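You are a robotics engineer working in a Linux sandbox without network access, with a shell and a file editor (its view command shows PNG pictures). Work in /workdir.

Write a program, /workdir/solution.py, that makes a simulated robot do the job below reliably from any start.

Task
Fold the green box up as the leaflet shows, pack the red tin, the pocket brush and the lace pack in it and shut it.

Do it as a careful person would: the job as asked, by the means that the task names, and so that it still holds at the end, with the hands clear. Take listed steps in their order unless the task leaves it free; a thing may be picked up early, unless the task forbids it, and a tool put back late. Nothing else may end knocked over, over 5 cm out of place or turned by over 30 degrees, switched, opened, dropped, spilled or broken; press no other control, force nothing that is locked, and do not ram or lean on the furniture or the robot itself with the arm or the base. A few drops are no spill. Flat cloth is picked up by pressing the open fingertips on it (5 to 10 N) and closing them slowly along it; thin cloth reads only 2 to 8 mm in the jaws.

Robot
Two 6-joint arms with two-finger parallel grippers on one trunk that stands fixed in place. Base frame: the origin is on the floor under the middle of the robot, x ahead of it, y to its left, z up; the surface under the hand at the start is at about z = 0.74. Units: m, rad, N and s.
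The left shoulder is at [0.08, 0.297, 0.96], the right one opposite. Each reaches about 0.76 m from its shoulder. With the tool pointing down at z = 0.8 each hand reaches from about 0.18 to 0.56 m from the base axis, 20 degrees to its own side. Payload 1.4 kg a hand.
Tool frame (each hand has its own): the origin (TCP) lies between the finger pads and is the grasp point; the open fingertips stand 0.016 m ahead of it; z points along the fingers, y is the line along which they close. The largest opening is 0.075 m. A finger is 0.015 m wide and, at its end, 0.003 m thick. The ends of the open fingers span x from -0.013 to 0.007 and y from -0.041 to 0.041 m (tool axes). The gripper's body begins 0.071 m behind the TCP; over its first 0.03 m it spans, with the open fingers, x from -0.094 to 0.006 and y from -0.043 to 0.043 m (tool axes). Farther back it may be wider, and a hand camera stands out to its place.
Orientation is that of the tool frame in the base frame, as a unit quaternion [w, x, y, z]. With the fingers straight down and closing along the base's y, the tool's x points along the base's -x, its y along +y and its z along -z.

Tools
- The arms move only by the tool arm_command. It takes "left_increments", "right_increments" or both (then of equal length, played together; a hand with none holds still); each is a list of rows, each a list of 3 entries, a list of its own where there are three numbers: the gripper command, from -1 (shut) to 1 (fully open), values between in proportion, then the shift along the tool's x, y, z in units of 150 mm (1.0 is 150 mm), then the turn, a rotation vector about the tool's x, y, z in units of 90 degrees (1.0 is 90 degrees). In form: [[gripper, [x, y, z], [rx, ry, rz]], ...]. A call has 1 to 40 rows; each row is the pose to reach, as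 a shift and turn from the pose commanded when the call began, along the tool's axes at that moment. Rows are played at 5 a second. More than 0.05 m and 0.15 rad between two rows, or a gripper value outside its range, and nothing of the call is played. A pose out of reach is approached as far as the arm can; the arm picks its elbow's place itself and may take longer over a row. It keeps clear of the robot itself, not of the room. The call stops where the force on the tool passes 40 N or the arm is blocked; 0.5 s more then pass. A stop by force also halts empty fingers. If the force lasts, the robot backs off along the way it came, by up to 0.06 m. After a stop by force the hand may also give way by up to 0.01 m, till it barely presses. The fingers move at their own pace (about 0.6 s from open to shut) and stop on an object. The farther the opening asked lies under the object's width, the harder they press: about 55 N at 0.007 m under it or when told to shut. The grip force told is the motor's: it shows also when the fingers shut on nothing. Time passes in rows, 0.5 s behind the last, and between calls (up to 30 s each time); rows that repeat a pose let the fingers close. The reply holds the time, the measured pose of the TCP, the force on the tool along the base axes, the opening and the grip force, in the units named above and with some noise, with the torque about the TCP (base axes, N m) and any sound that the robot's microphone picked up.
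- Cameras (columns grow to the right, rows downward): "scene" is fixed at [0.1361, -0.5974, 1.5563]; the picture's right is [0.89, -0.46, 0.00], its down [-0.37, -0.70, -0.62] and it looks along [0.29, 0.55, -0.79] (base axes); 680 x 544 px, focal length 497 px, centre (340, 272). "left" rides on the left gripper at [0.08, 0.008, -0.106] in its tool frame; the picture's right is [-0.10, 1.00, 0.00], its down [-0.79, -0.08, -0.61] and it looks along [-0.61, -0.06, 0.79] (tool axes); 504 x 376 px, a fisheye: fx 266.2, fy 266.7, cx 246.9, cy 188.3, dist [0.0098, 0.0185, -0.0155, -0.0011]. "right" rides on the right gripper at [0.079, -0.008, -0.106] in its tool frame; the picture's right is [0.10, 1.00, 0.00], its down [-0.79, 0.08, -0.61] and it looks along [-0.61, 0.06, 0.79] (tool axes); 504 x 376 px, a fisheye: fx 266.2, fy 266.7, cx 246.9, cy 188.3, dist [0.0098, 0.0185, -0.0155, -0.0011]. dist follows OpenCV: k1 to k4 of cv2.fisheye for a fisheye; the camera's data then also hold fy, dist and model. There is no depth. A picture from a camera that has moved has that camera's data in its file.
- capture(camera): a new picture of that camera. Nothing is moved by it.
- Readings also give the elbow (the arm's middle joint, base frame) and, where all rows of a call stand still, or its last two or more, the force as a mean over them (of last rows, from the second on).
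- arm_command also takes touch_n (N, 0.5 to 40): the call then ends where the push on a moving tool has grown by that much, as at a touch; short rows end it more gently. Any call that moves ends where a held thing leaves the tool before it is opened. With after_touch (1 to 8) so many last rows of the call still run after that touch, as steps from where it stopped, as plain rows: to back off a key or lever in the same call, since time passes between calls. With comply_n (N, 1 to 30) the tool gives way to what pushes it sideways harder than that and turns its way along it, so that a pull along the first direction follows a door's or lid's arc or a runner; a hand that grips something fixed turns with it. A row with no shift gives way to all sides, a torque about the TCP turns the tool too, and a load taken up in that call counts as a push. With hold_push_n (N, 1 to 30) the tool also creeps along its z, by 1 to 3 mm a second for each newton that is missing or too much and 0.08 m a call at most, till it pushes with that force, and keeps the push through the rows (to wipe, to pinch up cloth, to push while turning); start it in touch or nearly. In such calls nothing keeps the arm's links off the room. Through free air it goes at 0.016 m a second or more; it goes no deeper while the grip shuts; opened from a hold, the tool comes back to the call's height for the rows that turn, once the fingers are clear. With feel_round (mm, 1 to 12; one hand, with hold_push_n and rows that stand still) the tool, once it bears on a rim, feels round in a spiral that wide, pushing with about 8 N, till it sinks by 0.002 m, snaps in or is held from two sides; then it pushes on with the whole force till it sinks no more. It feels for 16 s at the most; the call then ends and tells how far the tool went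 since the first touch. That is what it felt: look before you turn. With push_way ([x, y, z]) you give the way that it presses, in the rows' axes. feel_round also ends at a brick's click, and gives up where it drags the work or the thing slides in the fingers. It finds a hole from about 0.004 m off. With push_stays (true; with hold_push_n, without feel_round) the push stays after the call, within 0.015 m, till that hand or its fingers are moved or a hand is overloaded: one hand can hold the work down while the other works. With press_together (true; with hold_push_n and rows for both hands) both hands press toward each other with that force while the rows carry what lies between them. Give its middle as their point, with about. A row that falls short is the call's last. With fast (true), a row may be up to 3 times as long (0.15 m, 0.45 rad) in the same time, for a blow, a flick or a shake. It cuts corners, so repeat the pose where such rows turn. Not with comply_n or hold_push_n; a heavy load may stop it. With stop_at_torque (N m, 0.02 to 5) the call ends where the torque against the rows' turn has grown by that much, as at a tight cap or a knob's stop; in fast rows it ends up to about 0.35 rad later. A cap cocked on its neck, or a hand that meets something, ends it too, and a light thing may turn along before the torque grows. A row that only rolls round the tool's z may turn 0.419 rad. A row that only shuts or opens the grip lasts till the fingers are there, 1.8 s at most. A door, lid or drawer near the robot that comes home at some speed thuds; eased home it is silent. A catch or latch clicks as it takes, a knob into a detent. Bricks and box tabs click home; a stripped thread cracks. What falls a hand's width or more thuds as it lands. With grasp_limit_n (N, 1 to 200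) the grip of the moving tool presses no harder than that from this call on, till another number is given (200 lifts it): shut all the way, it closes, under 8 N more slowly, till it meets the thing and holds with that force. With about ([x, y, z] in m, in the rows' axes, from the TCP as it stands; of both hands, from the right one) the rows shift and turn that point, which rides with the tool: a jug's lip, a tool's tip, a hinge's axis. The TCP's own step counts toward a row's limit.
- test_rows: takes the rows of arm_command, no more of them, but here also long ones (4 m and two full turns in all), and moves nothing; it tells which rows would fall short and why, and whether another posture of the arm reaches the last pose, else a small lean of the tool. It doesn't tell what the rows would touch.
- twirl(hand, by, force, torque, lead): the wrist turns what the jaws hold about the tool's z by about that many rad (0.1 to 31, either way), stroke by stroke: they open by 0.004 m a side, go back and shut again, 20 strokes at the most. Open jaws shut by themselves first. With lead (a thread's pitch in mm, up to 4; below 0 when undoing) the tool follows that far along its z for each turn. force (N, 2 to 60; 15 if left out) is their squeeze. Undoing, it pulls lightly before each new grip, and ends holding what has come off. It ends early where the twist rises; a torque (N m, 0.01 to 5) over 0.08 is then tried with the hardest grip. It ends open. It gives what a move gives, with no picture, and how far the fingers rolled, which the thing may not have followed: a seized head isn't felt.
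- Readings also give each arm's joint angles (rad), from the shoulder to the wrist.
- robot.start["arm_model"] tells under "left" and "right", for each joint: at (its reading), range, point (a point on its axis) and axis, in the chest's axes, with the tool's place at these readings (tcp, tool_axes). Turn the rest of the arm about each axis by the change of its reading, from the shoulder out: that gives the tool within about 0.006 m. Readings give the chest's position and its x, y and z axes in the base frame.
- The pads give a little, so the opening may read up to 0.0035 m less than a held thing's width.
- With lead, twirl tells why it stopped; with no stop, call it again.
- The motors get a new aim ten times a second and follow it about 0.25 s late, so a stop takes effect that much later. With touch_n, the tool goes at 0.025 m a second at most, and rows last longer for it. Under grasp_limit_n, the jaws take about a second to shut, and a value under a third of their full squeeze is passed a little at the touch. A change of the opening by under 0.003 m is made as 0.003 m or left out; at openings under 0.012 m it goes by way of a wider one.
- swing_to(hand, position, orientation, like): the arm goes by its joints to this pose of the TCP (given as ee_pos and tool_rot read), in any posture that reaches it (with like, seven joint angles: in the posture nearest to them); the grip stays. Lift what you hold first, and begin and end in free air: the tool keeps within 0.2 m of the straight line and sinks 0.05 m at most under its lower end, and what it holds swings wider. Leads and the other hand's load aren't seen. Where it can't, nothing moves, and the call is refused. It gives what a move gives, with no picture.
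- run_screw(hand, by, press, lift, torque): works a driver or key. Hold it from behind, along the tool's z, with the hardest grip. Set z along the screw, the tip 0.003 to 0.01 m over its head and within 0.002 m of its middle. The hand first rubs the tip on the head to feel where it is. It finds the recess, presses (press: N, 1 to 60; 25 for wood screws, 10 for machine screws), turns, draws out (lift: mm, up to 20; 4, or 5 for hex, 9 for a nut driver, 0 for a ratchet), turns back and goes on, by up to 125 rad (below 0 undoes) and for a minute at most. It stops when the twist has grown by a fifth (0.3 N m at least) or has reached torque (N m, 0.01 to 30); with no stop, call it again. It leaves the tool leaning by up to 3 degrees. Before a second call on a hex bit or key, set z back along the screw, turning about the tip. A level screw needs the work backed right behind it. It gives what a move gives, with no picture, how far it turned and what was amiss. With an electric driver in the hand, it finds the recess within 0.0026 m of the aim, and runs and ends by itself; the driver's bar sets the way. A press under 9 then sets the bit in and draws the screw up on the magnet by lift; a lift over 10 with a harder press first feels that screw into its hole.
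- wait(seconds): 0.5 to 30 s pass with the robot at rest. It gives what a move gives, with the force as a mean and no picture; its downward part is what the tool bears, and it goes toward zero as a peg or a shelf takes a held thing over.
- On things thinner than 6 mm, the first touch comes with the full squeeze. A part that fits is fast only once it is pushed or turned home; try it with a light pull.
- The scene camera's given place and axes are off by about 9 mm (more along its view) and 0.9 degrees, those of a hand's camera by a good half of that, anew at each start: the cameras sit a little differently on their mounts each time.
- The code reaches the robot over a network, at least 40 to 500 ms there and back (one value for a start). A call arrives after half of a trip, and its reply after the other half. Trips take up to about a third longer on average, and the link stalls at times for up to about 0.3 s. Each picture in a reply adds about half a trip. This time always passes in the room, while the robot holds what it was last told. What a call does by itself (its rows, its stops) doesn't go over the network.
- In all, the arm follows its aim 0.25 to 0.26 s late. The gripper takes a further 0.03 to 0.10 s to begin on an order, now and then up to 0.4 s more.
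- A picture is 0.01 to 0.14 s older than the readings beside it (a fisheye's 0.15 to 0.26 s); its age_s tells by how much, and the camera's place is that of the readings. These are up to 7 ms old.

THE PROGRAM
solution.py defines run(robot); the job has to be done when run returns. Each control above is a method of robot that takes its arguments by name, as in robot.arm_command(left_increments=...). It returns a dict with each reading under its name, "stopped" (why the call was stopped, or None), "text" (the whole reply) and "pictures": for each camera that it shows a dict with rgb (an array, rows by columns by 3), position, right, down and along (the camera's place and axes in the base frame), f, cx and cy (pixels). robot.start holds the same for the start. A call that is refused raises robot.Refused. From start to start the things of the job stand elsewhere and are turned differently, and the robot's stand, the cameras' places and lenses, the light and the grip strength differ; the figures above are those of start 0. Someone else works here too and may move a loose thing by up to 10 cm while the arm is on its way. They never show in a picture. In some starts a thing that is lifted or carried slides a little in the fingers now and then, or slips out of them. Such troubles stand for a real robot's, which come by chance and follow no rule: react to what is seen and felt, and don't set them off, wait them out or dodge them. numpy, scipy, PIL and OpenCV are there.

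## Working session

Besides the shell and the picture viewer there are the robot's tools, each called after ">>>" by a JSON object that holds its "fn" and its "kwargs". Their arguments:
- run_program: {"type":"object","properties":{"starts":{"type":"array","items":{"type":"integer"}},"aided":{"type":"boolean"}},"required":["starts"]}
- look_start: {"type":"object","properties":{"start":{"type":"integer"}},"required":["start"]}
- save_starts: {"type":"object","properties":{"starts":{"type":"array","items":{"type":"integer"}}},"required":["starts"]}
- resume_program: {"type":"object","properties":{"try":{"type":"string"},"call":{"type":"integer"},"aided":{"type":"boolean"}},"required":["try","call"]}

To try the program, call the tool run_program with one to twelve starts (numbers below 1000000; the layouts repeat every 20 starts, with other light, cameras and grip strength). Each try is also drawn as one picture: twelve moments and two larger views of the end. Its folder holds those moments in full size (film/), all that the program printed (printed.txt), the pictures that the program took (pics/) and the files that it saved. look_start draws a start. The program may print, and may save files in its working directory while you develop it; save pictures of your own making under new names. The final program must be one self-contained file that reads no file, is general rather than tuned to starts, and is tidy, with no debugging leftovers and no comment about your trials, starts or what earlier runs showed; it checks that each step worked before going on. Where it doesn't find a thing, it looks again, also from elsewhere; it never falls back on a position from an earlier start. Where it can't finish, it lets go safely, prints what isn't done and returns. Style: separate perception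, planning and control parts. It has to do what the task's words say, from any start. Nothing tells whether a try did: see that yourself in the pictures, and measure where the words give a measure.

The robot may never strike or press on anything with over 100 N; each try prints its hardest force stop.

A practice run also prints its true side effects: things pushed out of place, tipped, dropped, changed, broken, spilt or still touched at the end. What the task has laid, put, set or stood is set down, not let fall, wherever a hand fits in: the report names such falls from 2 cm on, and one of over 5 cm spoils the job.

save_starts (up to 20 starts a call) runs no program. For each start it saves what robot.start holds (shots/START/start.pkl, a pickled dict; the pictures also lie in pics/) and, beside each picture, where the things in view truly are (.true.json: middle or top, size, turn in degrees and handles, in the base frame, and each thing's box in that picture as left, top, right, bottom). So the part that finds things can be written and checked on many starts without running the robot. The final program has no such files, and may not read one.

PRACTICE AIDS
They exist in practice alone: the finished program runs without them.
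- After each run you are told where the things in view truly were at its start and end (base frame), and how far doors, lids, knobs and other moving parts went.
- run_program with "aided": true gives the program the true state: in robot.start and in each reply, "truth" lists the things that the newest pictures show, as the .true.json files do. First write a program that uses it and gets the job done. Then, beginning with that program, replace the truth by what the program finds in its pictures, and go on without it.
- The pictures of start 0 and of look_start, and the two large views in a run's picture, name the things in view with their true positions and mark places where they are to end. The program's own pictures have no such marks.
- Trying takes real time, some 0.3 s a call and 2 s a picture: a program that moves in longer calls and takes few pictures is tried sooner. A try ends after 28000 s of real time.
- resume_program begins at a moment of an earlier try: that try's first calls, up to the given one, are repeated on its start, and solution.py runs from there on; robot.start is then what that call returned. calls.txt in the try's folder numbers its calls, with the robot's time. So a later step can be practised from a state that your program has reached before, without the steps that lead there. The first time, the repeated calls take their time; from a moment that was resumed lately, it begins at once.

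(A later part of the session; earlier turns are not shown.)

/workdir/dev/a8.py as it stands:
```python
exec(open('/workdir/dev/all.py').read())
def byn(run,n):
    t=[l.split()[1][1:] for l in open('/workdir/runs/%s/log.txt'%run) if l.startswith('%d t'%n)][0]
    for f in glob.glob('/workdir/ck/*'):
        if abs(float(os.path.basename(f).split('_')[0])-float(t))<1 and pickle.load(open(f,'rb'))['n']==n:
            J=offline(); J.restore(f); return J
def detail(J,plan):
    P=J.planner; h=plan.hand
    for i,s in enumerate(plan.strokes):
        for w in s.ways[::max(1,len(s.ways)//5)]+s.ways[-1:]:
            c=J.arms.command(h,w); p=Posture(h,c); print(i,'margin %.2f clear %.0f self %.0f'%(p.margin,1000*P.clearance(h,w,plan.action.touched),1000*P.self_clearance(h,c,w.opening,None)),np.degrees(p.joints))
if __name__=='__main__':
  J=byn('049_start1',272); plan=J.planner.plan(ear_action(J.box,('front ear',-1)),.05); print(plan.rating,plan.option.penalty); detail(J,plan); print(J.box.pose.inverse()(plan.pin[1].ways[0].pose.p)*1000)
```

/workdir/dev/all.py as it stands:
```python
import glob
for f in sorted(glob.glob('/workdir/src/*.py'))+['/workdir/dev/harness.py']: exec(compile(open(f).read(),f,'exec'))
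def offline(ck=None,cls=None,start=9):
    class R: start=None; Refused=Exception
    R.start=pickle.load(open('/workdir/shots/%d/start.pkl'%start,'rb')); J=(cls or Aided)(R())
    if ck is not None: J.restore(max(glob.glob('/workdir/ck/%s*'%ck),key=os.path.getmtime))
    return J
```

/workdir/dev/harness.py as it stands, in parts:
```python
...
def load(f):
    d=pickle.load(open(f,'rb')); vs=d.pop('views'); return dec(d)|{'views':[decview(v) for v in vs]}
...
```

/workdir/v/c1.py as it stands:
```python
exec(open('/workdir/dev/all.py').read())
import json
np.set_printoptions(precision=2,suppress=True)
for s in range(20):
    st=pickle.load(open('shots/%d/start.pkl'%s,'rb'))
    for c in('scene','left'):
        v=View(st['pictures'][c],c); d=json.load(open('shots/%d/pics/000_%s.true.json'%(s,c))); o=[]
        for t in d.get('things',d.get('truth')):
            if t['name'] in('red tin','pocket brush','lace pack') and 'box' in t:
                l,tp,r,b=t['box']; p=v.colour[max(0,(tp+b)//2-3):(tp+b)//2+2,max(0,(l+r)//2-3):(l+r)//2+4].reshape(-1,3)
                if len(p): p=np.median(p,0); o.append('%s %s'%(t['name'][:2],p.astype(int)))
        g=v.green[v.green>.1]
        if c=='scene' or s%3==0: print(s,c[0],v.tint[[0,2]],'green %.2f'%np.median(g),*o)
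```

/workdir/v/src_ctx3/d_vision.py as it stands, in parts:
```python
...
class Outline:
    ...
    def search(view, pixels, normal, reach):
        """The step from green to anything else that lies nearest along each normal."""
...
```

>>> {"fn": "run_program", "kwargs": {"starts": [54,57,40,41,53,58]}}

```text
start 54: the program ran to its end; ended at 1962 s after 908 calls; force stops 0; side effects: none; picture: runs/075_start54/film.png
truly, at the start (base frame, m): green box middle [0.362, -0.159, 0.741], turned 175.0 degrees; red tin middle [0.261, 0.217, 0.757], turned -117.0 degrees; green box inside top [0.362, -0.161, 0.743], turned 175.0 degrees; pocket brush middle [0.337, 0.178, 0.758], turned -117.0 degrees; lace pack middle [0.408, 0.142, 0.756], turned -117.0 degrees; goods board middle [0.328, 0.183, 0.744], turned -117.0 degrees; green box right side middle [0.242, -0.148, 0.741], turned to -0.0 degrees (shut 90.0, open 0.0); green box inner wall middle [0.379, 0.015, 0.741], turned to -0.0 degrees (shut 90.0, open 0.0); green box right front ear middle [0.252, -0.041, 0.741], turned to -0.0 degrees (shut 90.0, open 0.0); green box wall top middle [0.376, -0.017, 0.741], turned to -0.0 degrees (shut 90.0, open 0.0); green box front wall middle [0.373, -0.049, 0.741], turned to -0.0 degrees (shut 90.0, open 0.0); green box right back ear middle [0.232, -0.255, 0.741], turned to 0.0 degrees (shut 90.0, open 0.0); green box back wall middle [0.352, -0.269, 0.741], turned to -0.0 degrees (shut 90.0, open 0.0); green box left side middle [0.482, -0.171, 0.741], turned to 0.0 degrees (shut 90.0, open 0.0); green box left front ear middle [0.492, -0.063, 0.741], turned to -0.0 degrees (shut 90.0, open 0.0); green box left back ear middle [0.472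, -0.278, 0.741], turned to 0.0 degrees (shut 90.0, open 0.0)
truly, at the end (base frame, m): green box inside top [0.391, -0.172, 0.743], turned -176.0 degrees; goods board middle [0.328, 0.183, 0.744], turned -117.0 degrees; green box right back ear middle [0.335, -0.252, 0.77], turned to 89.5 degrees (shut 90.0, open 0.0); green box back wall middle [0.396, -0.253, 0.771], turned to 88.0 degrees (shut 90.0, open 0.0); green box right lid wing middle [0.306, -0.18, 0.774], turned to 93.7 degrees (shut 90.0, open 0.0); green box right side middle [0.3, -0.176, 0.771], turned to 91.1 degrees (shut 90.0, open 0.0)
truly, parts that move: green box right side turns from 90 (shut) to 0 (open) degrees: -0 at the start, -0 to 158.2 on the way, 91.1 at the end; green box inner wall turns from 90 (shut) to 0 (open) degrees: -0 at the start, -0 to 110.5 on the way, 84.7 at the end; green box right front ear turns from 90 (shut) to 0 (open) degrees: -0 at the start, -63.6 to 151.2 on the way, 89.6 at the end; green box wall top turns from 90 (shut) to 0 (open) degrees: -0 at the start, -4 to 97.8 on the way, 94.6 at the end; green box front wall turns from 90 (shut) to 0 (open) degrees: -0 at the start, -1.6 to 90.8 on the way, 89.6 at the end; green box right back ear turns from 90 (shut) to 0 (open) degrees: 0 at the start, -63.8 to 150 on the way, 89.5 at the end; green box back wall turns from 90 (shut) to 0 (open) degrees: -0 at the start, -1 to 90.4 on the way, 88 at the end; green box left side turns from 90 (shut) to 0 (open) degrees: 0 at the start, 0 to 154.6 on the way, 90.2 at the end

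start 57: the program ran to its end; ended at 291 s after 143 calls; force stops 0; side effects: none; picture: runs/075_start57/film.png
truly, at the start (base frame, m): green box middle [0.404, -0.183, 0.741], turned 153.0 degrees; red tin middle [0.671, 0.175, 0.757], turned 103.0 degrees; green box inside top [0.404, -0.185, 0.743], turned 153.0 degrees; pocket brush middle [0.588, 0.155, 0.758], turned 103.0 degrees; lace pack middle [0.51, 0.137, 0.756], turned 103.0 degrees; green box right side middle [0.297, -0.127, 0.741], turned to -0.0 degrees (shut 90.0, open 0.0); green box right back ear middle [0.248, -0.223, 0.741], turned to 0.0 degrees (shut 90.0, open 0.0); green box right front ear middle [0.347, -0.032, 0.741], turned to -0.0 degrees (shut 90.0, open 0.0); green box back wall middle [0.353, -0.281, 0.741], turned to -0.0 degrees (shut 90.0, open 0.0); green box front wall middle [0.455, -0.085, 0.741], turned to -0.0 degrees (shut 90.0, open 0.0); green box right lid wing middle [0.206, -0.328, 0.741], turned to 0.0 degrees (shut 90.0, open 0.0); green box wall top middle [0.47, -0.056, 0.741], turned to -0.0 degrees (shut 90.0, open 0.0); green box lid middle [0.304, -0.375, 0.741], turned to -0.0 degrees (shut 90.0, open 0.0); green box inner wall middle [0.485, -0.028, 0.741], turned to -0.0 degrees (shut 90.0, open 0.0); green box left side middle [0.511, -0.239, 0.741], turned to -0.0 degrees (shut 90.0, open 0.0); green box left back ear middle [0.462, -0.334, 0.741], turned to 0.0 degrees (shut 90.0, open 0.0)
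truly, at the end (base frame, m): green box middle [0.404, -0.183, 0.741], turned 153.0 degrees; red tin middle [0.671, 0.175, 0.757], turned 103.0 degrees; green box inside top [0.404, -0.185, 0.743], turned 153.0 degrees; pocket brush middle [0.588, 0.155, 0.758], turned 103.0 degrees; lace pack middle [0.51, 0.137, 0.756], turned 103.0 degrees; green box lid flap middle [0.258, -0.464, 0.741], turned to 0.0 degrees (shut 90.0, open 0.0); green box lid middle [0.304, -0.375, 0.741], turned to -0.0 degrees (shut 90.0, open 0.0); green box right lid wing middle [0.206, -0.328, 0.741], turned to 0.0 degrees (shut 90.0, open 0.0); green box left lid wing middle [0.4, -0.429, 0.741], turned to 0.0 degrees (shut 90.0, open 0.0); green box back wall middle [0.353, -0.281, 0.741], turned to -0.0 degrees (shut 90.0, open 0.0); green box right back ear middle [0.248, -0.223, 0.741], turned to 0.0 degrees (shut 90.0, open 0.0); green box left back ear middle [0.462, -0.334, 0.741], turned to 0.0 degrees (shut 90.0, open 0.0)
truly, parts that move: green box right side turns from 90 (shut) to 0 (open) degrees: -0 at the start, -0 to -0 on the way, -0 at the end; green box right back ear turns from 90 (shut) to 0 (open) degrees: 0 at the start, 0 to 0 on the way, 0 at the end; green box right front ear turns from 90 (shut) to 0 (open) degrees: -0 at the start, -0 to -0 on the way, -0 at the end; green box back wall turns from 90 (shut) to 0 (open) degrees: -0 at the start, -0 to -0 on the way, -0 at the end; green box front wall turns from 90 (shut) to 0 (open) degrees: -0 at the start, -0 to -0 on the way, -0 at the end; green box right lid wing turns from 90 (shut) to 0 (open) degrees: 0 at the start, 0 to 0 on the way, 0 at the end; green box wall top turns from 90 (shut) to 0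 (open) degrees: -0 at the start, -0 to -0 on the way, -0 at the end; green box lid turns from 90 (shut) to 0 (open) degrees: -0 at the start, -0 to -0 on the way, -0 at the end
Stopped: the flat box cannot be made out. Not done: finding the box, sides up, ears in, front wall, flap and wings, back wall, packing, shutting.

start 40: the program ran to its end; ended at 2221 s after 1065 calls; force stops 0; side effects: none; picture: runs/075_start40/film.png
truly, at the start (base frame, m): green box middle [0.463, -0.123, 0.741], turned 157.0 degrees; red tin middle [0.521, 0.194, 0.757], turned 31.0 degrees; green box inside top [0.462, -0.125, 0.743], turned 157.0 degrees; pocket brush middle [0.478, 0.267, 0.758], turned 31.0 degrees; lace pack middle [0.437, 0.335, 0.756], turned 31.0 degrees; green box right side middle [0.351, -0.077, 0.741], turned to -0.0 degrees (shut 90.0, open 0.0); green box right front ear middle [0.393, 0.022, 0.741], turned to -0.0 degrees (shut 90.0, open 0.0); green box right back ear middle [0.31, -0.176, 0.741], turned to 0.0 degrees (shut 90.0, open 0.0); green box front wall middle [0.506, -0.021, 0.741], turned to -0.0 degrees (shut 90.0, open 0.0); green box back wall middle [0.42, -0.226, 0.741], turned to -0.0 degrees (shut 90.0, open 0.0); goods board middle [0.483, 0.258, 0.744], turned 31.0 degrees; green box wall top middle [0.518, 0.009, 0.741], turned to -0.0 degrees (shut 90.0, open 0.0); green box right lid wing middle [0.277, -0.284, 0.741], turned to 0.0 degrees (shut 90.0, open 0.0); green box inner wall middle [0.53, 0.038, 0.741], turned to -0.0 degrees (shut 90.0, open 0.0); green box lid middle [0.379, -0.323, 0.741], turned to 0.0 degrees (shut 90.0, open 0.0); green box left side middle [0.574, -0.17, 0.741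], turned to 0.0 degrees (shut 90.0, open 0.0)
truly, at the end (base frame, m): green box middle [0.394, -0.035, 0.741], turned -160.0 degrees; goods board middle [0.483, 0.258, 0.744], turned 31.0 degrees
truly, parts that move: green box right side turns from 90 (shut) to 0 (open) degrees: -0 at the start, -0 to 155.2 on the way, 89.8 at the end; green box right front ear turns from 90 (shut) to 0 (open) degrees: -0 at the start, -53.8 to 151.1 on the way, 89.6 at the end; green box right back ear turns from 90 (shut) to 0 (open) degrees: 0 at the start, -54.1 to 151.8 on the way, 89.5 at the end; green box front wall turns from 90 (shut) to 0 (open) degrees: -0 at the start, -2.1 to 90.5 on the way, 89.6 at the end; green box back wall turns from 90 (shut) to 0 (open) degrees: -0 at the start, -0.9 to 90.4 on the way, 87.9 at the end; green box wall top turns from 90 (shut) to 0 (open) degrees: -0 at the start, -4.5 to 97.9 on the way, 94.5 at the end; green box right lid wing turns from 90 (shut) to 0 (open) degrees: 0 at the start, 0 to 155.1 on the way, 92.1 at the end; green box inner wall turns from 90 (shut) to 0 (open) degrees: -0 at the start, -0 to 110.1 on the way, 84.8 at the end

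start 41: the program ran to its end; ended at 1933 s after 914 calls; force stops 0; side effects: none; picture: runs/075_start41/film.png
truly, at the start (base frame, m): green box middle [0.428, -0.223, 0.741], turned 145.0 degrees; red tin middle [0.513, 0.211, 0.757], turned -119.0 degrees; green box inside top [0.427, -0.224, 0.743], turned 145.0 degrees; pocket brush middle [0.588, 0.17, 0.758], turned -119.0 degrees; lace pack middle [0.658, 0.132, 0.756], turned -119.0 degrees; green box right side middle [0.329, -0.154, 0.741], turned to 0.0 degrees (shut 90.0, open 0.0); green box right front ear middle [0.391, -0.066, 0.741], turned to -0.0 degrees (shut 90.0, open 0.0); green box right back ear middle [0.268, -0.242, 0.741], turned to 0.0 degrees (shut 90.0, open 0.0); green box front wall middle [0.492, -0.132, 0.741], turned to -0.0 degrees (shut 90.0, open 0.0); green box back wall middle [0.364, -0.314, 0.741], turned to -0.0 degrees (shut 90.0, open 0.0); green box wall top middle [0.51, -0.106, 0.741], turned to -0.0 degrees (shut 90.0, open 0.0); green box inner wall middle [0.529, -0.08, 0.741], turned to -0.0 degrees (shut 90.0, open 0.0); green box left side middle [0.527, -0.292, 0.741], turned to -0.0 degrees (shut 90.0, open 0.0); green box left front ear middle [0.589, -0.204, 0.741], turned to -0.0 degrees (shut 90.0, open 0.0); green box right lid wing middle [0.212, -0.34, 0.741], turned to 0.0 degrees (shut 90.0, open 0.0); green box left back ear middle [0.465, -0.38, 0.741], turned to 0.0 degrees (shut 90.0, open 0.0)
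truly, at the end (base frame, m): green box middle [0.362, -0.117, 0.741], turned -173.0 degrees; green box inside top [0.362, -0.119, 0.743], turned -173.0 degrees; green box right back ear middle [0.31, -0.203, 0.771], turned to 89.5 degrees (shut 90.0, open 0.0); green box back wall middle [0.372, -0.199, 0.771], turned to 87.8 degrees (shut 90.0, open 0.0)
truly, parts that move: green box right side turns from 90 (shut) to 0 (open) degrees: 0 at the start, 0 to 153.4 on the way, 89.8 at the end; green box right front ear turns from 90 (shut) to 0 (open) degrees: -0 at the start, -47.7 to 151.2 on the way, 89.6 at the end; green box right back ear turns from 90 (shut) to 0 (open) degrees: 0 at the start, -48 to 150.6 on the way, 89.5 at the end; green box front wall turns from 90 (shut) to 0 (open) degrees: -0 at the start, -1.9 to 90.5 on the way, 89.5 at the end; green box back wall turns from 90 (shut) to 0 (open) degrees: -0 at the start, -1.6 to 90.4 on the way, 87.8 at the end; green box wall top turns from 90 (shut) to 0 (open) degrees: -0 at the start, -4.2 to 97.2 on the way, 93.9 at the end; green box inner wall turns from 90 (shut) to 0 (open) degrees: -0 at the start, -0 to 110 on the way, 85.4 at the end; green box left side turns from 90 (shut) to 0 (open) degrees: -0 at the start, -0 to 148.3 on the way, 89.8 at the end

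start 53: the program ran to its end; ended at 1882 s after 881 calls; force stops 0; side effects: none; picture: runs/075_start53/film.png
truly, at the start (base frame, m): green box middle [0.419, -0.118, 0.741], turned -177.0 degrees; red tin middle [0.454, 0.15, 0.757], turned -89.0 degrees; green box inside top [0.419, -0.119, 0.743], turned -177.0 degrees; pocket brush middle [0.539, 0.151, 0.758], turned -89.0 degrees; lace pack middle [0.619, 0.152, 0.756], turned -89.0 degrees; green box right side middle [0.299, -0.123, 0.741], turned to -0.0 degrees (shut 90.0, open 0.0); green box right front ear middle [0.294, -0.016, 0.741], turned to -0.0 degrees (shut 90.0, open 0.0); green box right back ear middle [0.304, -0.231, 0.741], turned to 0.0 degrees (shut 90.0, open 0.0); green box front wall middle [0.414, -0.007, 0.741], turned to -0.0 degrees (shut 90.0, open 0.0); green box inner wall middle [0.412, 0.057, 0.741], turned to -0.0 degrees (shut 90.0, open 0.0); green box wall top middle [0.413, 0.025, 0.741], turned to -0.0 degrees (shut 90.0, open 0.0); green box back wall middle [0.424, -0.228, 0.741], turned to -0.0 degrees (shut 90.0, open 0.0); goods board middle [0.529, 0.151, 0.744], turned -89.0 degrees; green box left side middle [0.54, -0.112, 0.741], turned to 0.0 degrees (shut 90.0, open 0.0); green box left front ear middle [0.535, -0.005, 0.741], turned to -0.0 degrees (shut 90.0, open 0.0); green box right lid wing middle [0.32, -0.342, 0.741], turned to 0.0 degrees (shut 90.0, open 0.0)
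truly, at the end (base frame, m): green box middle [0.391, -0.104, 0.741], turned 178.0 degrees; green box inside top [0.391, -0.106, 0.743], turned 178.0 degrees; green box right back ear middle [0.327, -0.181, 0.77], turned to 89.5 degrees (shut 90.0, open 0.0)
truly, parts that move: green box right side turns from 90 (shut) to 0 (open) degrees: -0 at the start, -0 to 155.6 on the way, 91.3 at the end; green box right front ear turns from 90 (shut) to 0 (open) degrees: -0 at the start, -55.1 to 151.1 on the way, 89.6 at the end; green box right back ear turns from 90 (shut) to 0 (open) degrees: 0 at the start, -55.4 to 151.2 on the way, 89.5 at the end; green box front wall turns from 90 (shut) to 0 (open) degrees: -0 at the start, -1.8 to 90.7 on the way, 89.5 at the end; green box inner wall turns from 90 (shut) to 0 (open) degrees: -0 at the start, -0 to 110.2 on the way, 85.7 at the end; green box wall top turns from 90 (shut) to 0 (open) degrees: -0 at the start, -4.1 to 97.2 on the way, 93.6 at the end; green box back wall turns from 90 (shut) to 0 (open) degrees: -0 at the start, -0.9 to 90.4 on the way, 87.8 at the end; green box left side turns from 90 (shut) to 0 (open) degrees: 0 at the start, 0 to 148.3 on the way, 90 at the end

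start 58: the program ran to its end; ended at 1717 s after 811 calls; force stops 0; side effects: none; picture: runs/075_start58/film.png
truly, at the start (base frame, m): green box middle [0.302, -0.256, 0.741], turned 143.0 degrees; red tin middle [0.457, 0.129, 0.757], turned 98.0 degrees; green box inside top [0.301, -0.257, 0.743], turned 143.0 degrees; pocket brush middle [0.372, 0.117, 0.758], turned 98.0 degrees; lace pack middle [0.293, 0.106, 0.756], turned 98.0 degrees; goods board middle [0.382, 0.119, 0.744], turned 98.0 degrees; green box right front ear middle [0.272, -0.097, 0.741], turned to -0.0 degrees (shut 90.0, open 0.0); green box front wall middle [0.369, -0.168, 0.741], turned to -0.0 degrees (shut 90.0, open 0.0); green box wall top middle [0.389, -0.143, 0.741], turned to -0.0 degrees (shut 90.0, open 0.0); green box right side middle [0.206, -0.183, 0.741], turned to 0.0 degrees (shut 90.0, open 0.0); green box inner wall middle [0.408, -0.117, 0.741], turned to -0.0 degrees (shut 90.0, open 0.0); green box left front ear middle [0.463, -0.244, 0.741], turned to -0.0 degrees (shut 90.0, open 0.0); green box right back ear middle [0.141, -0.268, 0.741], turned to 0.0 degrees (shut 90.0, open 0.0); green box back wall middle [0.234, -0.344, 0.741], turned to -0.0 degrees (shut 90.0, open 0.0); green box left side middle [0.398, -0.33, 0.741], turned to -0.0 degrees (shut 90.0, open 0.0); green box left back ear middle [0.332, -0.415, 0.741], turned to 0.0 degrees (shut 90.0, open 0.0)
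truly, at the end (base frame, m): green box middle [0.363, -0.085, 0.741], turned 170.0 degrees; red tin middle [0.457, 0.129, 0.757], turned 98.0 degrees; green box inside top [0.363, -0.087, 0.743], turned 170.0 degrees; pocket brush middle [0.372, 0.117, 0.758], turned 98.0 degrees; lace pack middle [0.293, 0.106, 0.756], turned 98.0 degrees; green box lid flap middle [0.309, -0.398, 0.742], turned to 0.2 degrees (shut 90.0, open 0.0); green box right lid wing middle [0.218, -0.283, 0.742], turned to 0.6 degrees (shut 90.0, open 0.0); green box lid middle [0.327, -0.298, 0.741], turned to -0.0 degrees (shut 90.0, open 0.0); green box left lid wing middle [0.434, -0.32, 0.742], turned to 0.2 degrees (shut 90.0, open 0.0); goods board middle [0.382, 0.119, 0.744], turned 98.0 degrees
truly, parts that move: green box right front ear turns from 90 (shut) to 0 (open) degrees: -0 at the start, -62.7 to 149.9 on the way, 88.2 at the end; green box front wall turns from 90 (shut) to 0 (open) degrees: -0 at the start, -2.7 to 91.1 on the way, 52.4 at the end; green box wall top turns from 90 (shut) to 0 (open) degrees: -0 at the start, -5.3 to 66.5 on the way, 35.8 at the end; green box right side turns from 90 (shut) to 0 (open) degrees: 0 at the start, 0 to 157.9 on the way, 89 at the end; green box inner wall turns from 90 (shut) to 0 (open) degrees: -0 at the start, -0.1 to 125.5 on the way, 74.6 at the end; green box left front ear turns from 90 (shut) to 0 (open) degrees: -0 at the start, -47.6 to 151 on the way, 89 at the end; green box right back ear turns from 90 (shut) to 0 (open) degrees: 0 at the start, -63 to 149.9 on the way, 87.5 at the end; green box back wall turns from 90 (shut) to 0 (open) degrees: -0 at the start, -1.1 to 5.3 on the way, -0 at the end
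Stopped: rolling the front wall over: it stands at 55 degrees. Not done: front wall, flap and wings, back wall, packing, shutting.
```

View /workdir/runs/075_start57/film.png

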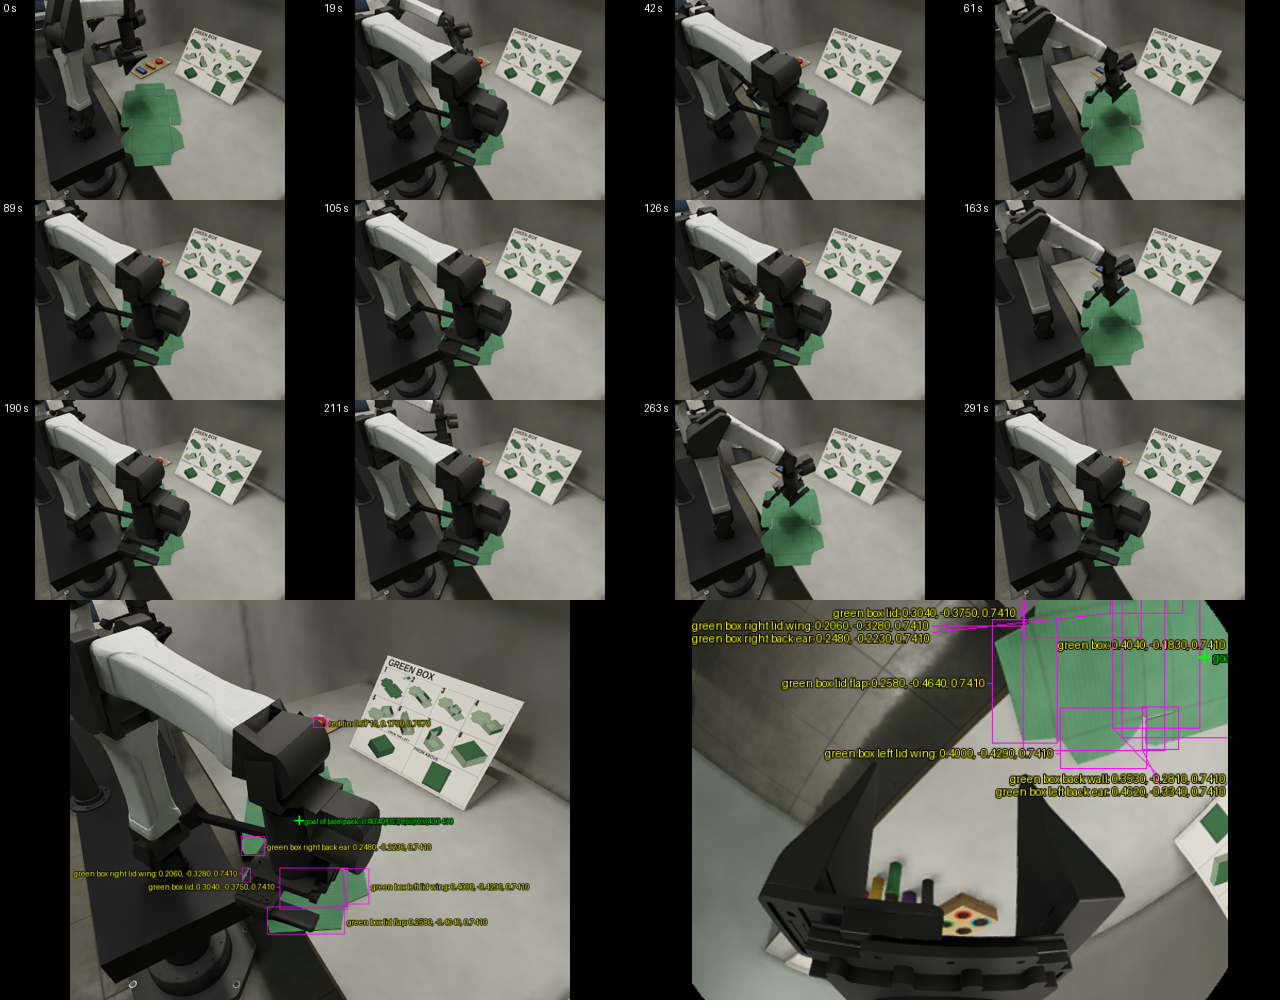

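```bash
cd /workdir; ls runs/075_start57/pics | grep png | tr '\n' ' '; cat runs/075_start57/pics/000_scene.json | head -c 600; echo; cat dev/mont.py | head -30; for r in runs/075*; do echo $r $(cat $r/printed.txt); done
```

```text
000_left.png 000_right.png 000_scene.png 004_scene.png 008_left.png 012_left.png 015_left.png 019_left.png 023_left.png 027_left.png 033_right.png 036_right.png 040_right.png 044_right.png 048_right.png 051_right.png 054_scene.png 055_scene.png 059_right.png 062_right.png 067_left.png 072_left.png 075_left.png 079_left.png 082_left.png 086_left.png 089_left.png 094_right.png 098_right.png 101_right.png 105_right.png 109_right.png 112_right.png 115_scene.png 116_scene.png 119_right.png 122_right.png 128_left.png 131_left.png 135_left.png 138_left.png 141_left.png 146_left.png 149_left.png 154_right.png 157_right.png 161_right.png 164_right.png 167_right.png 171_right.png 173_scene.png {"position": [0.0866, -0.8211, 1.4215], "right": [0.8551, -0.5184, 0.0], "down": [-0.3379, -0.5574, -0.7583], "along": [0.3931, 0.6485, -0.6519], "f": 504.3, "cx": 340.0, "cy": 272.0, "age_s": 0.075}
import sys,cv2,numpy as np
out=sys.argv[1]; cols=int(sys.argv[2]); w=int(sys.argv[3]); fs=sys.argv[4:]
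ims=[]
for f in fs:
    im=cv2.imread(f); im=cv2.resize(im,(w,int(w*0.78)),interpolation=cv2.INTER_AREA if w<im.shape[1] else cv2.INTER_CUBIC)
    cv2.putText(im,f.split('/')[-1][:-4],(4,16),0,0.5,(0,255,255),1); ims.append(im)
while len(ims)%cols: ims.append(ims[0]*0)
cv2.imwrite(out,np.vstack([np.hstack(ims[i:i+cols]) for i in range(0,len(ims),cols)]))
runs/075_start40
runs/075_start41
runs/075_start53
runs/075_start54
runs/075_start57 Stopped: the flat box cannot be made out. Not done: finding the box, sides up, ears in, front wall, flap and wings, back wall, packing, shutting.
runs/075_start58 Stopped: rolling the front wall over: it stands at 55 degrees. Not done: front wall, flap and wings, back wall, packing, shutting.
```

View /workdir/runs/075_start58/film.png

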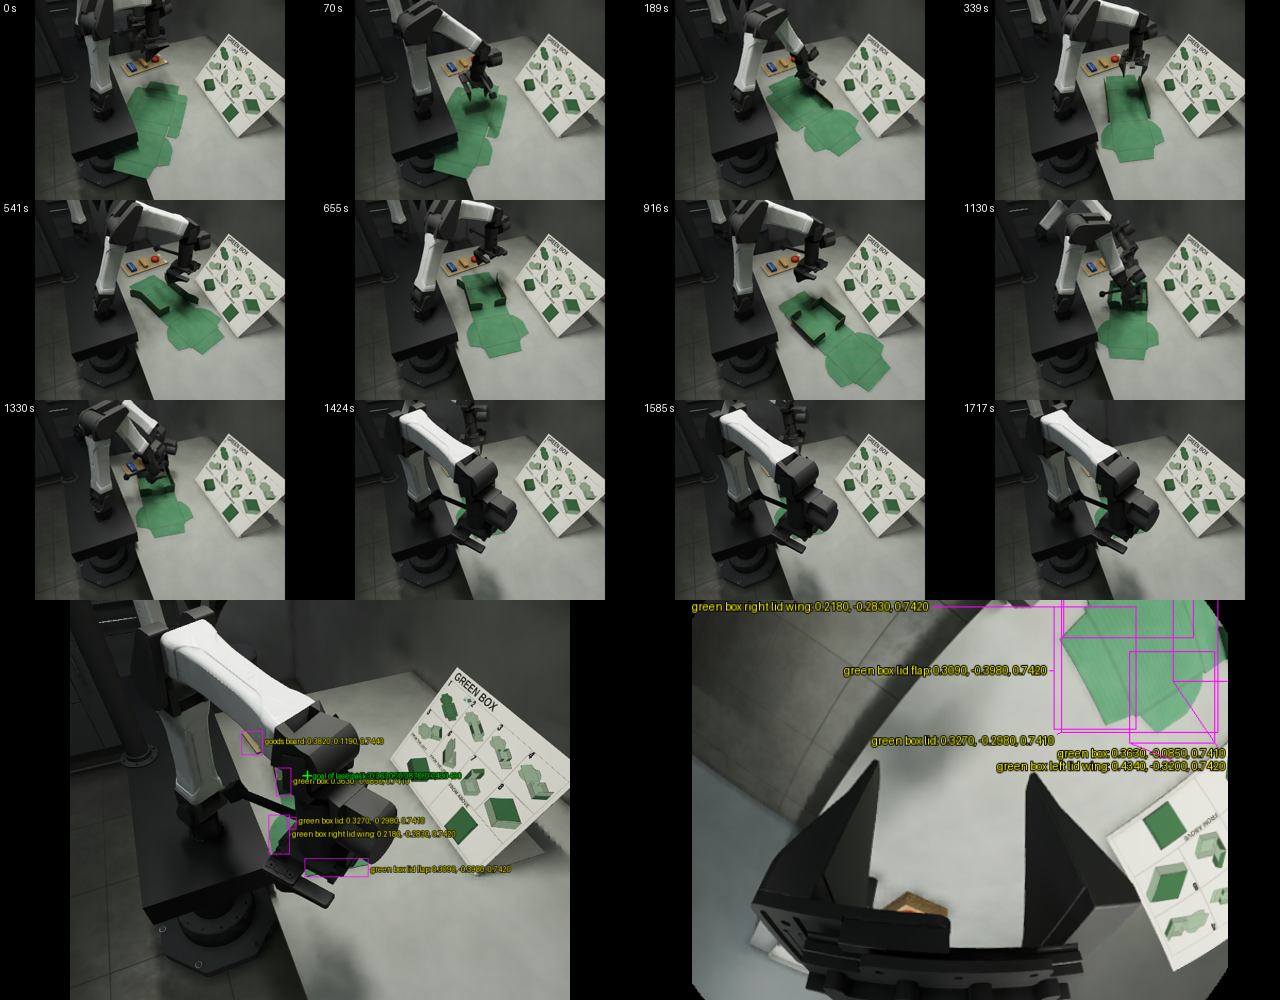

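```bash
cd /workdir; python3 - <<'E'
import glob,json,re
d={}
for f in glob.glob('runs/*/pics/000_scene.json')+glob.glob('shots/*/pics/000_scene.json'):
    k=int(re.search(r'(?:start|shots/)(\d+)',f)[1]); d[k]=json.load(open(f))['position']
for l in range(20): print(l,[(k,[round(v,2) for v in d[k]]) for k in sorted(d) if k%20==l])
E
ls runs/075_start58/pics | grep png | sed 's/.png//; s/_left/l/; s/_right/r/; s/_scene/s/' | tr '\n' ' '
```

```text
0 [(0, [0.14, -0.6, 1.56]), (20, [0.23, -0.66, 1.54]), (40, [0.13, -0.53, 1.6])]
1 [(1, [-0.43, -1.26, 1.81]), (21, [-0.04, 0.74, 1.94]), (41, [-0.28, -1.27, 1.91])]
2 [(2, [-0.43, -0.75, 1.58]), (22, [0.05, 0.74, 1.95])]
3 [(3, [0.36, 0.87, 1.48]), (23, [0.08, 0.98, 2.3])]
4 [(4, [0.18, -0.62, 1.52]), (24, [0.3, -1.04, 1.62])]
5 [(5, [0.25, -1.28, 1.61]), (25, [0.2, -0.9, 1.52])]
6 [(6, [-0.2, -0.54, 1.49]), (46, [-0.51, -0.8, 2.15])]
7 [(7, [0.14, -0.64, 1.5]), (27, [0.03, -0.85, 1.73])]
8 [(8, [0.05, -0.92, 1.65]), (28, [0.13, -1.04, 1.53])]
9 [(9, [-0.09, 0.39, 1.69]), (29, [0.26, -0.74, 1.59])]
10 [(10, [-0.44, -1.29, 1.88]), (30, [-0.8, -1.4, 2.26]), (50, [-0.01, -0.64, 1.64])]
11 [(11, [0.22, -0.72, 1.54]), (31, [0.08, -0.76, 1.49]), (51, [0.18, -0.75, 1.55])]
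12 [(12, [0.38, -1.2, 1.5]), (32, [0.04, -1.27, 1.99])]
13 [(13, [0.2, -0.77, 1.39]), (33, [0.19, -0.73, 1.46]), (53, [0.25, -0.58, 1.6])]
14 [(14, [-0.11, -0.73, 1.47]), (34, [-0.05, -0.84, 1.37]), (54, [0.08, -0.74, 1.57])]
15 [(15, [-0.02, -0.93, 1.74]), (35, [0.12, -0.75, 1.47])]
16 [(16, [0.21, -0.77, 1.41]), (36, [0.22, -0.7, 1.51])]
17 [(17, [0.44, -0.89, 1.46]), (37, [0.21, -0.74, 1.59]), (57, [0.09, -0.82, 1.42])]
18 [(18, [0.11, -0.84, 1.5]), (38, [-0.04, -0.88, 1.38]), (58, [0.09, -0.86, 1.48])]
19 [(19, [-0.07, -0.15, 2.12]), (39, [-0.22, -1.04, 1.66])]
000l 000r 000s 005s 009l 012l 016l 019l 025l 028l 034r 038r 042r 046r 049s 053l 056l 062r 078r 079s 082r 086r 100r 101s 104r 108r 117r 118s 121r 125r 134r 135s 138r 141r 156r 157s 160r 163r 172r 173s 176r 179r 192r 193s 196r 199r 219r 220s 223r 226r 232l 236r 257r 258s 261r 264r 273r 274s 277r 281l 287r 298r 299s 302r 305r 313r 314s 317r 321l 327r 338r 339s 342r 346l 348r 349s 353r 354s 357r 361l 366r 377r 378s 381r 385l 393l 394s 397l 401r 409r 410s 413r 417l 422r 433r 434s 437r 440r 456r 457s 460r 463r 476r 477s 480r 483r 491r 492s 495r 498r 506r 507s 510r 513r 519l 522l 523s 528l 529s 532l 535l 539r 542r 548l 601l 602s 605l 608l 612r 615r 623r 624s 627r 630r 635l 678l 679s 682l 685l 689r 692r 697l 700l 701s 705l 706s 709l 712l 716r 719r 724l 763l 764s 767l 770l 774r 777r 782l 785l 786s 790l 791s 794l 797l 801r 804r 809l 848l 849s 852l 855l 859r 
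```

```bash
cd /workdir/runs/075_start58/pics; python3 /workdir/dev/mont.py /tmp/m.png 4 480 506_right.png 510_right.png 513_right.png 519_left.png 522_left.png 528_left.png 532_left.png 535_left.png 539_right.png 542_right.png 548_left.png 601_left.png 605_left.png 608_left.png 612_right.png 615_right.png; sed -n 440,600p ../calls.txt | awk '{printf "%s:%d:%s ",$1,$2,substr($4,1,3)}'
```

```text
440:983:arm 441:984:arm 442:989:arm 443:990:arm 444:992:arm 445:994:arm 446:995:wai 447:995:cap 448:995:cap 449:1000:arm 450:1001:wai 451:1001:cap 452:1022:arm 453:1024:wai 454:1024:cap 455:1026:arm 456:1027:arm 457:1029:arm 458:1030:arm 459:1032:arm 460:1033:arm 461:1035:wai 462:1035:cap 463:1035:cap 464:1040:arm 465:1041:wai 466:1041:cap 467:1045:arm 468:1046:wai 469:1046:cap 470:1048:arm 471:1051:arm 472:1057:arm 473:1057:swi 474:1059:wai 475:1059:cap 476:1061:arm 477:1063:wai 478:1063:cap 479:1063:cap 480:1067:arm 481:1070:arm 482:1071:swi 483:1072:wai 484:1073:cap 485:1073:cap 486:1078:arm 487:1079:wai 488:1079:cap 489:1083:arm 490:1084:wai 491:1084:cap 492:1090:arm 493:1095:arm 494:1096:wai 495:1096:cap 496:1118:arm 497:1119:wai 498:1120:cap 499:1121:arm 500:1125:arm 501:1130:arm 502:1131:wai 503:1131:cap 504:1133:arm 505:1134:arm 506:1136:arm 507:1138:arm 508:1139:arm 509:1141:arm 510:1142:arm 511:1143:arm 512:1144:arm 513:1145:arm 514:1146:arm 515:1150:wai 516:1154:arm 517:1156:arm 518:1157:arm 519:1158:arm 520:1159:arm 521:1160:arm 522:1161:arm 523:1163:arm 524:1164:arm 525:1165:arm 526:1166:arm 527:1167:arm 528:1168:arm 529:1170:arm 530:1171:arm 531:1172:arm 532:1174:arm 533:1175:arm 534:1176:arm 535:1177:arm 536:1179:arm 537:1180:arm 538:1182:arm 539:1183:arm 540:1184:arm 541:1185:arm 542:1186:arm 543:1188:arm 544:1189:arm 545:1190:arm 546:1191:arm 547:1192:arm 548:1194:arm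 549:1196:arm 550:1200:arm 551:1204:arm 552:1207:arm 553:1208:swi 554:1209:wai 555:1209:cap 556:1210:cap 557:1215:arm 558:1216:wai 559:1216:cap 560:1223:arm 561:1225:wai 562:1225:cap 563:1231:arm 564:1236:arm 565:1237:wai 566:1237:cap 567:1247:arm 568:1248:wai 569:1248:cap 570:1250:arm 571:1252:arm 572:1255:arm 573:1256:arm 574:1258:arm 575:1260:arm 576:1262:wai 577:1262:cap 578:1262:cap 579:1267:arm 580:1268:wai 581:1268:cap 582:1272:arm 583:1273:wai 584:1273:cap 585:1275:arm 586:1278:arm 587:1283:arm 588:1284:wai 589:1284:cap 590:1286:arm 591:1287:arm 592:1288:arm 593:1289:arm 594:1290:arm 595:1291:arm 596:1293:arm 597:1294:arm 598:1296:arm 599:1297:arm 600:1299:arm 
```

View /tmp/m.png

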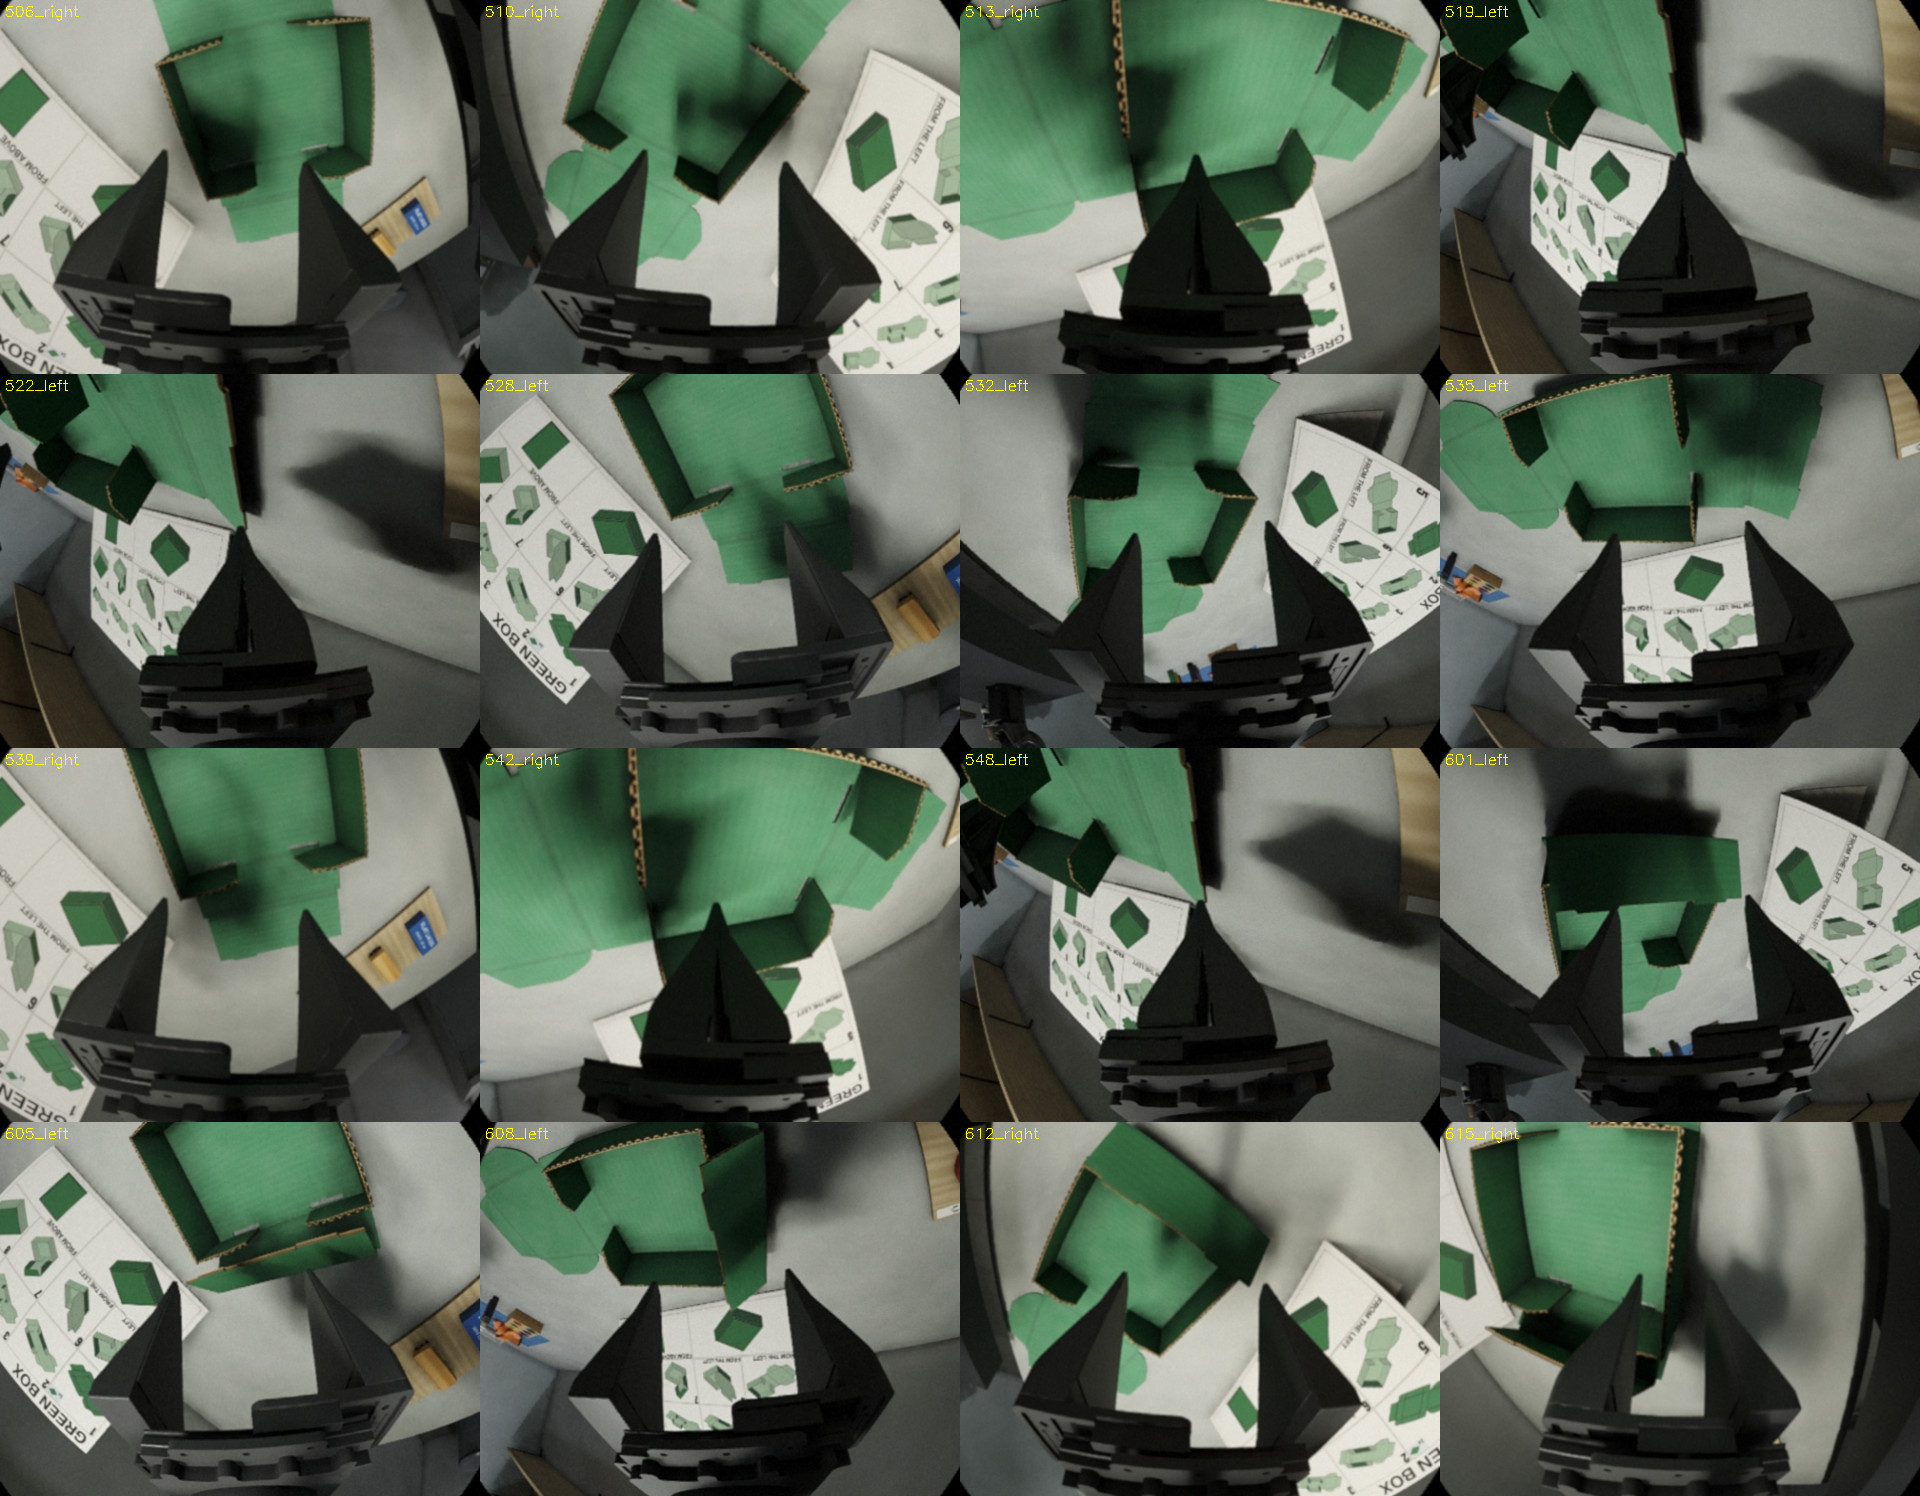

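>>> {"fn": "save_starts", "kwargs": {"starts": [57,58,54,40,41,53,46,50]}}

```text
shots/57: start.pkl, pics/000_scene.true.json, pics/000_right.true.json, pics/000_left.true.json
shots/58: start.pkl, pics/000_scene.true.json, pics/000_right.true.json, pics/000_left.true.json
shots/54: start.pkl, pics/000_scene.true.json, pics/000_right.true.json, pics/000_left.true.json
shots/40: start.pkl, pics/000_scene.true.json, pics/000_right.true.json, pics/000_left.true.json
shots/41: start.pkl, pics/000_scene.true.json, pics/000_right.true.json, pics/000_left.true.json
shots/53: start.pkl, pics/000_scene.true.json, pics/000_right.true.json, pics/000_left.true.json
shots/46: start.pkl, pics/000_scene.true.json, pics/000_right.true.json, pics/000_left.true.json
shots/50: start.pkl, pics/000_scene.true.json, pics/000_right.true.json, pics/000_left.true.json
```

```bash
cd /workdir; cat dev/lib.py | head -40; cat dev/c1.py | head -60; ls runs/069_start22 | head -20; ls runs | tr '\n' ' '
```

```text
import numpy as np, math
from scipy.spatial.transform import Rotation as Rot
def rv(v): return Rot.from_rotvec(np.asarray(v,float)).as_matrix()
def logR(R): return Rot.from_matrix(R).as_rotvec()
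def q2R(q): return Rot.from_quat([q[1],q[2],q[3],q[0]]).as_matrix()
def R2q(R):
    q=Rot.from_matrix(R).as_quat(); return [float(q[3]),float(q[0]),float(q[1]),float(q[2])]
def unit(v):
    v=np.asarray(v,float); return v/np.linalg.norm(v)
def frame(z,x):
    z=unit(z); x=np.asarray(x,float); x=unit(x-z*(x@z)); return np.column_stack([x,np.cross(z,x),z])
def frame_y(z,y):
    z=unit(z); y=np.asarray(y,float); y=unit(y-z*(y@z)); return np.column_stack([np.cross(y,z),y,z])
DOWN=frame([0,0,-1],[-1,0,0])
class Bot:
    def __init__(s,robot):
        s.r=robot; s.last=robot.start; s.truth={}
        s.cmd={h:s.meas(h) for h in('left','right')}
        s.grip={h:min(1,2*s.last[h+'_finger_gap']/0.075-1) for h in('left','right')}
        s.note(robot.start)
    def note(s,rep):
        if 'left_ee_pos' in rep: s.last=rep
        for t in rep.get('truth') or []: s.truth[t['name']]=t
        return rep
    def meas(s,h): return np.array(s.last[h+'_ee_pos']),q2R(s.last[h+'_tool_rot'])
    def force(s,h): return np.array(s.last[h+'_contact_force'])
    def play(s,paths,**kw):
        """paths: hand -> list of (p,R,g)"""
        n=max(len(v) for v in paths.values())
        paths={h:list(v)+[v[-1]]*(n-len(v)) for h,v in paths.items()}
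        for i in range(0,n,40):
            a={}
            for h,v in paths.items():
                p0,R0=s.cmd[h]
                a[h+'_increments']=[[float(g),(R0.T@(p-p0)/0.15).tolist(),(logR(R0.T@R)/(np.pi/2)).tolist()] for p,R,g in v[i:i+40]]
            rep=s.note(s.r.arm_command(**a,**kw))
            for h,v in paths.items():
                p,R,g=v[i:i+40][-1]; s.grip[h]=g
                s.cmd[h]=s.meas(h) if rep['stopped'] else (np.array(p),R)
            if rep['stopped']: print('STOPPED',rep['stopped']); break
__name__='x'
exec(open('/workdir/dev/a8.py').read())
import json
log=lambda *a:None
for r in sorted(glob.glob('/workdir/runs/06[59]*')):
    k=int(r.split('start')[1])%20; T={}
    for f in glob.glob(f'/workdir/shots/{k}/pics/*.true.json'):
        d=json.load(open(f)); T|={t['name']:t for t in d.get('things',d.get('truth'))}
    s=pickle.load(open(r+'/sur001.pkl','rb'))['truth']; g=sorted(glob.glob(r+'/goo*.pkl')); g=pickle.load(open(g[0],'rb'))['truth'] if g else s
    D=lambda a,n:round(1000*np.linalg.norm(np.array(a[n]['centre'])-T[n]['centre']))
    big=[m.group(0) for m in re.finditer(r'(\w+) [rl]\b.* d \[ *(-?\d+) +(-?\d+)\]',open(r+'/log.txt').read()) if math.hypot(int(m[2]),int(m[3]))>18]
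    print(r[-2:],D(s,'green box'),[D(g,n) for n in GOODS],[b[:6]+b[-12:] for b in big],end='; ')
print()
J=byn('069_start51',477); pl=J.planner.plan(roll_action(J.box),.05); print(pl.rating,{k:pstr(v.pose) for k,v in J.planner.slabs.items()},J.robot.truth['goods board'],J.off*1000)
pl.strokes=pl.strokes[:2]; detail(J,pl); print(pl.strokes[0].ways[1].pose.p*1000,pl.strokes[0].ways[1].opening)
app002.pkl
app004.pkl
app006.pkl
app008.pkl
app010.pkl
app012.pkl
app014.pkl
app016.pkl
app018.pkl
app020.pkl
app021.pkl
app023.pkl
app024.pkl
app026.pkl
app028.pkl
app029.pkl
app031.pkl
app033.pkl
app034.pkl
app036.pkl
002_start0 003_start0 004_start13 004_start14 005_start14 006_start14 007_start14 008_start14 009_start14 010_start14 011_start14 012_start14 013_start14 014_start14 015_start14 016_start14 017_start14 018_start14 019_start14 020_start14 021_start14 022_start14 023_start14 024_start14 025_start14 026_start14 027_start14 028_start14 029_start14 030_start14 031_start14 032_start14 033_start14 034_start14 035_start14 036_start14 037_start14 038_start14 039_start14 040_start14 041_start14 042_start14 043_start14 044_start14 045_start14 046_start0 046_start14 047_start0 048_start0 049_start1 049_start10 049_start11 049_start18 049_start6 050_start11 051_start11 052_start1 053_start1 054_start1 055_start1 056_start0 057_start3 057_start6 057_start8 058_start3 059_start3 060_start3 061_start3 062_start3 063_start8 064_start3 065_start20 065_start21 065_start30 065_start31 065_start33 065_start34 065_start37 065_start38 066_start30 067_start30 068_start37 069_start22 069_start23 069_start24 069_start25 069_start27 069_start28 069_start29 069_start32 069_start35 069_start36 069_start39 069_start51 070_start30 071_start30 072_start25 073_start25 074_start46 074_start50 075_start40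 075_start41 075_start53 075_start54 075_start57 075_start58 
```

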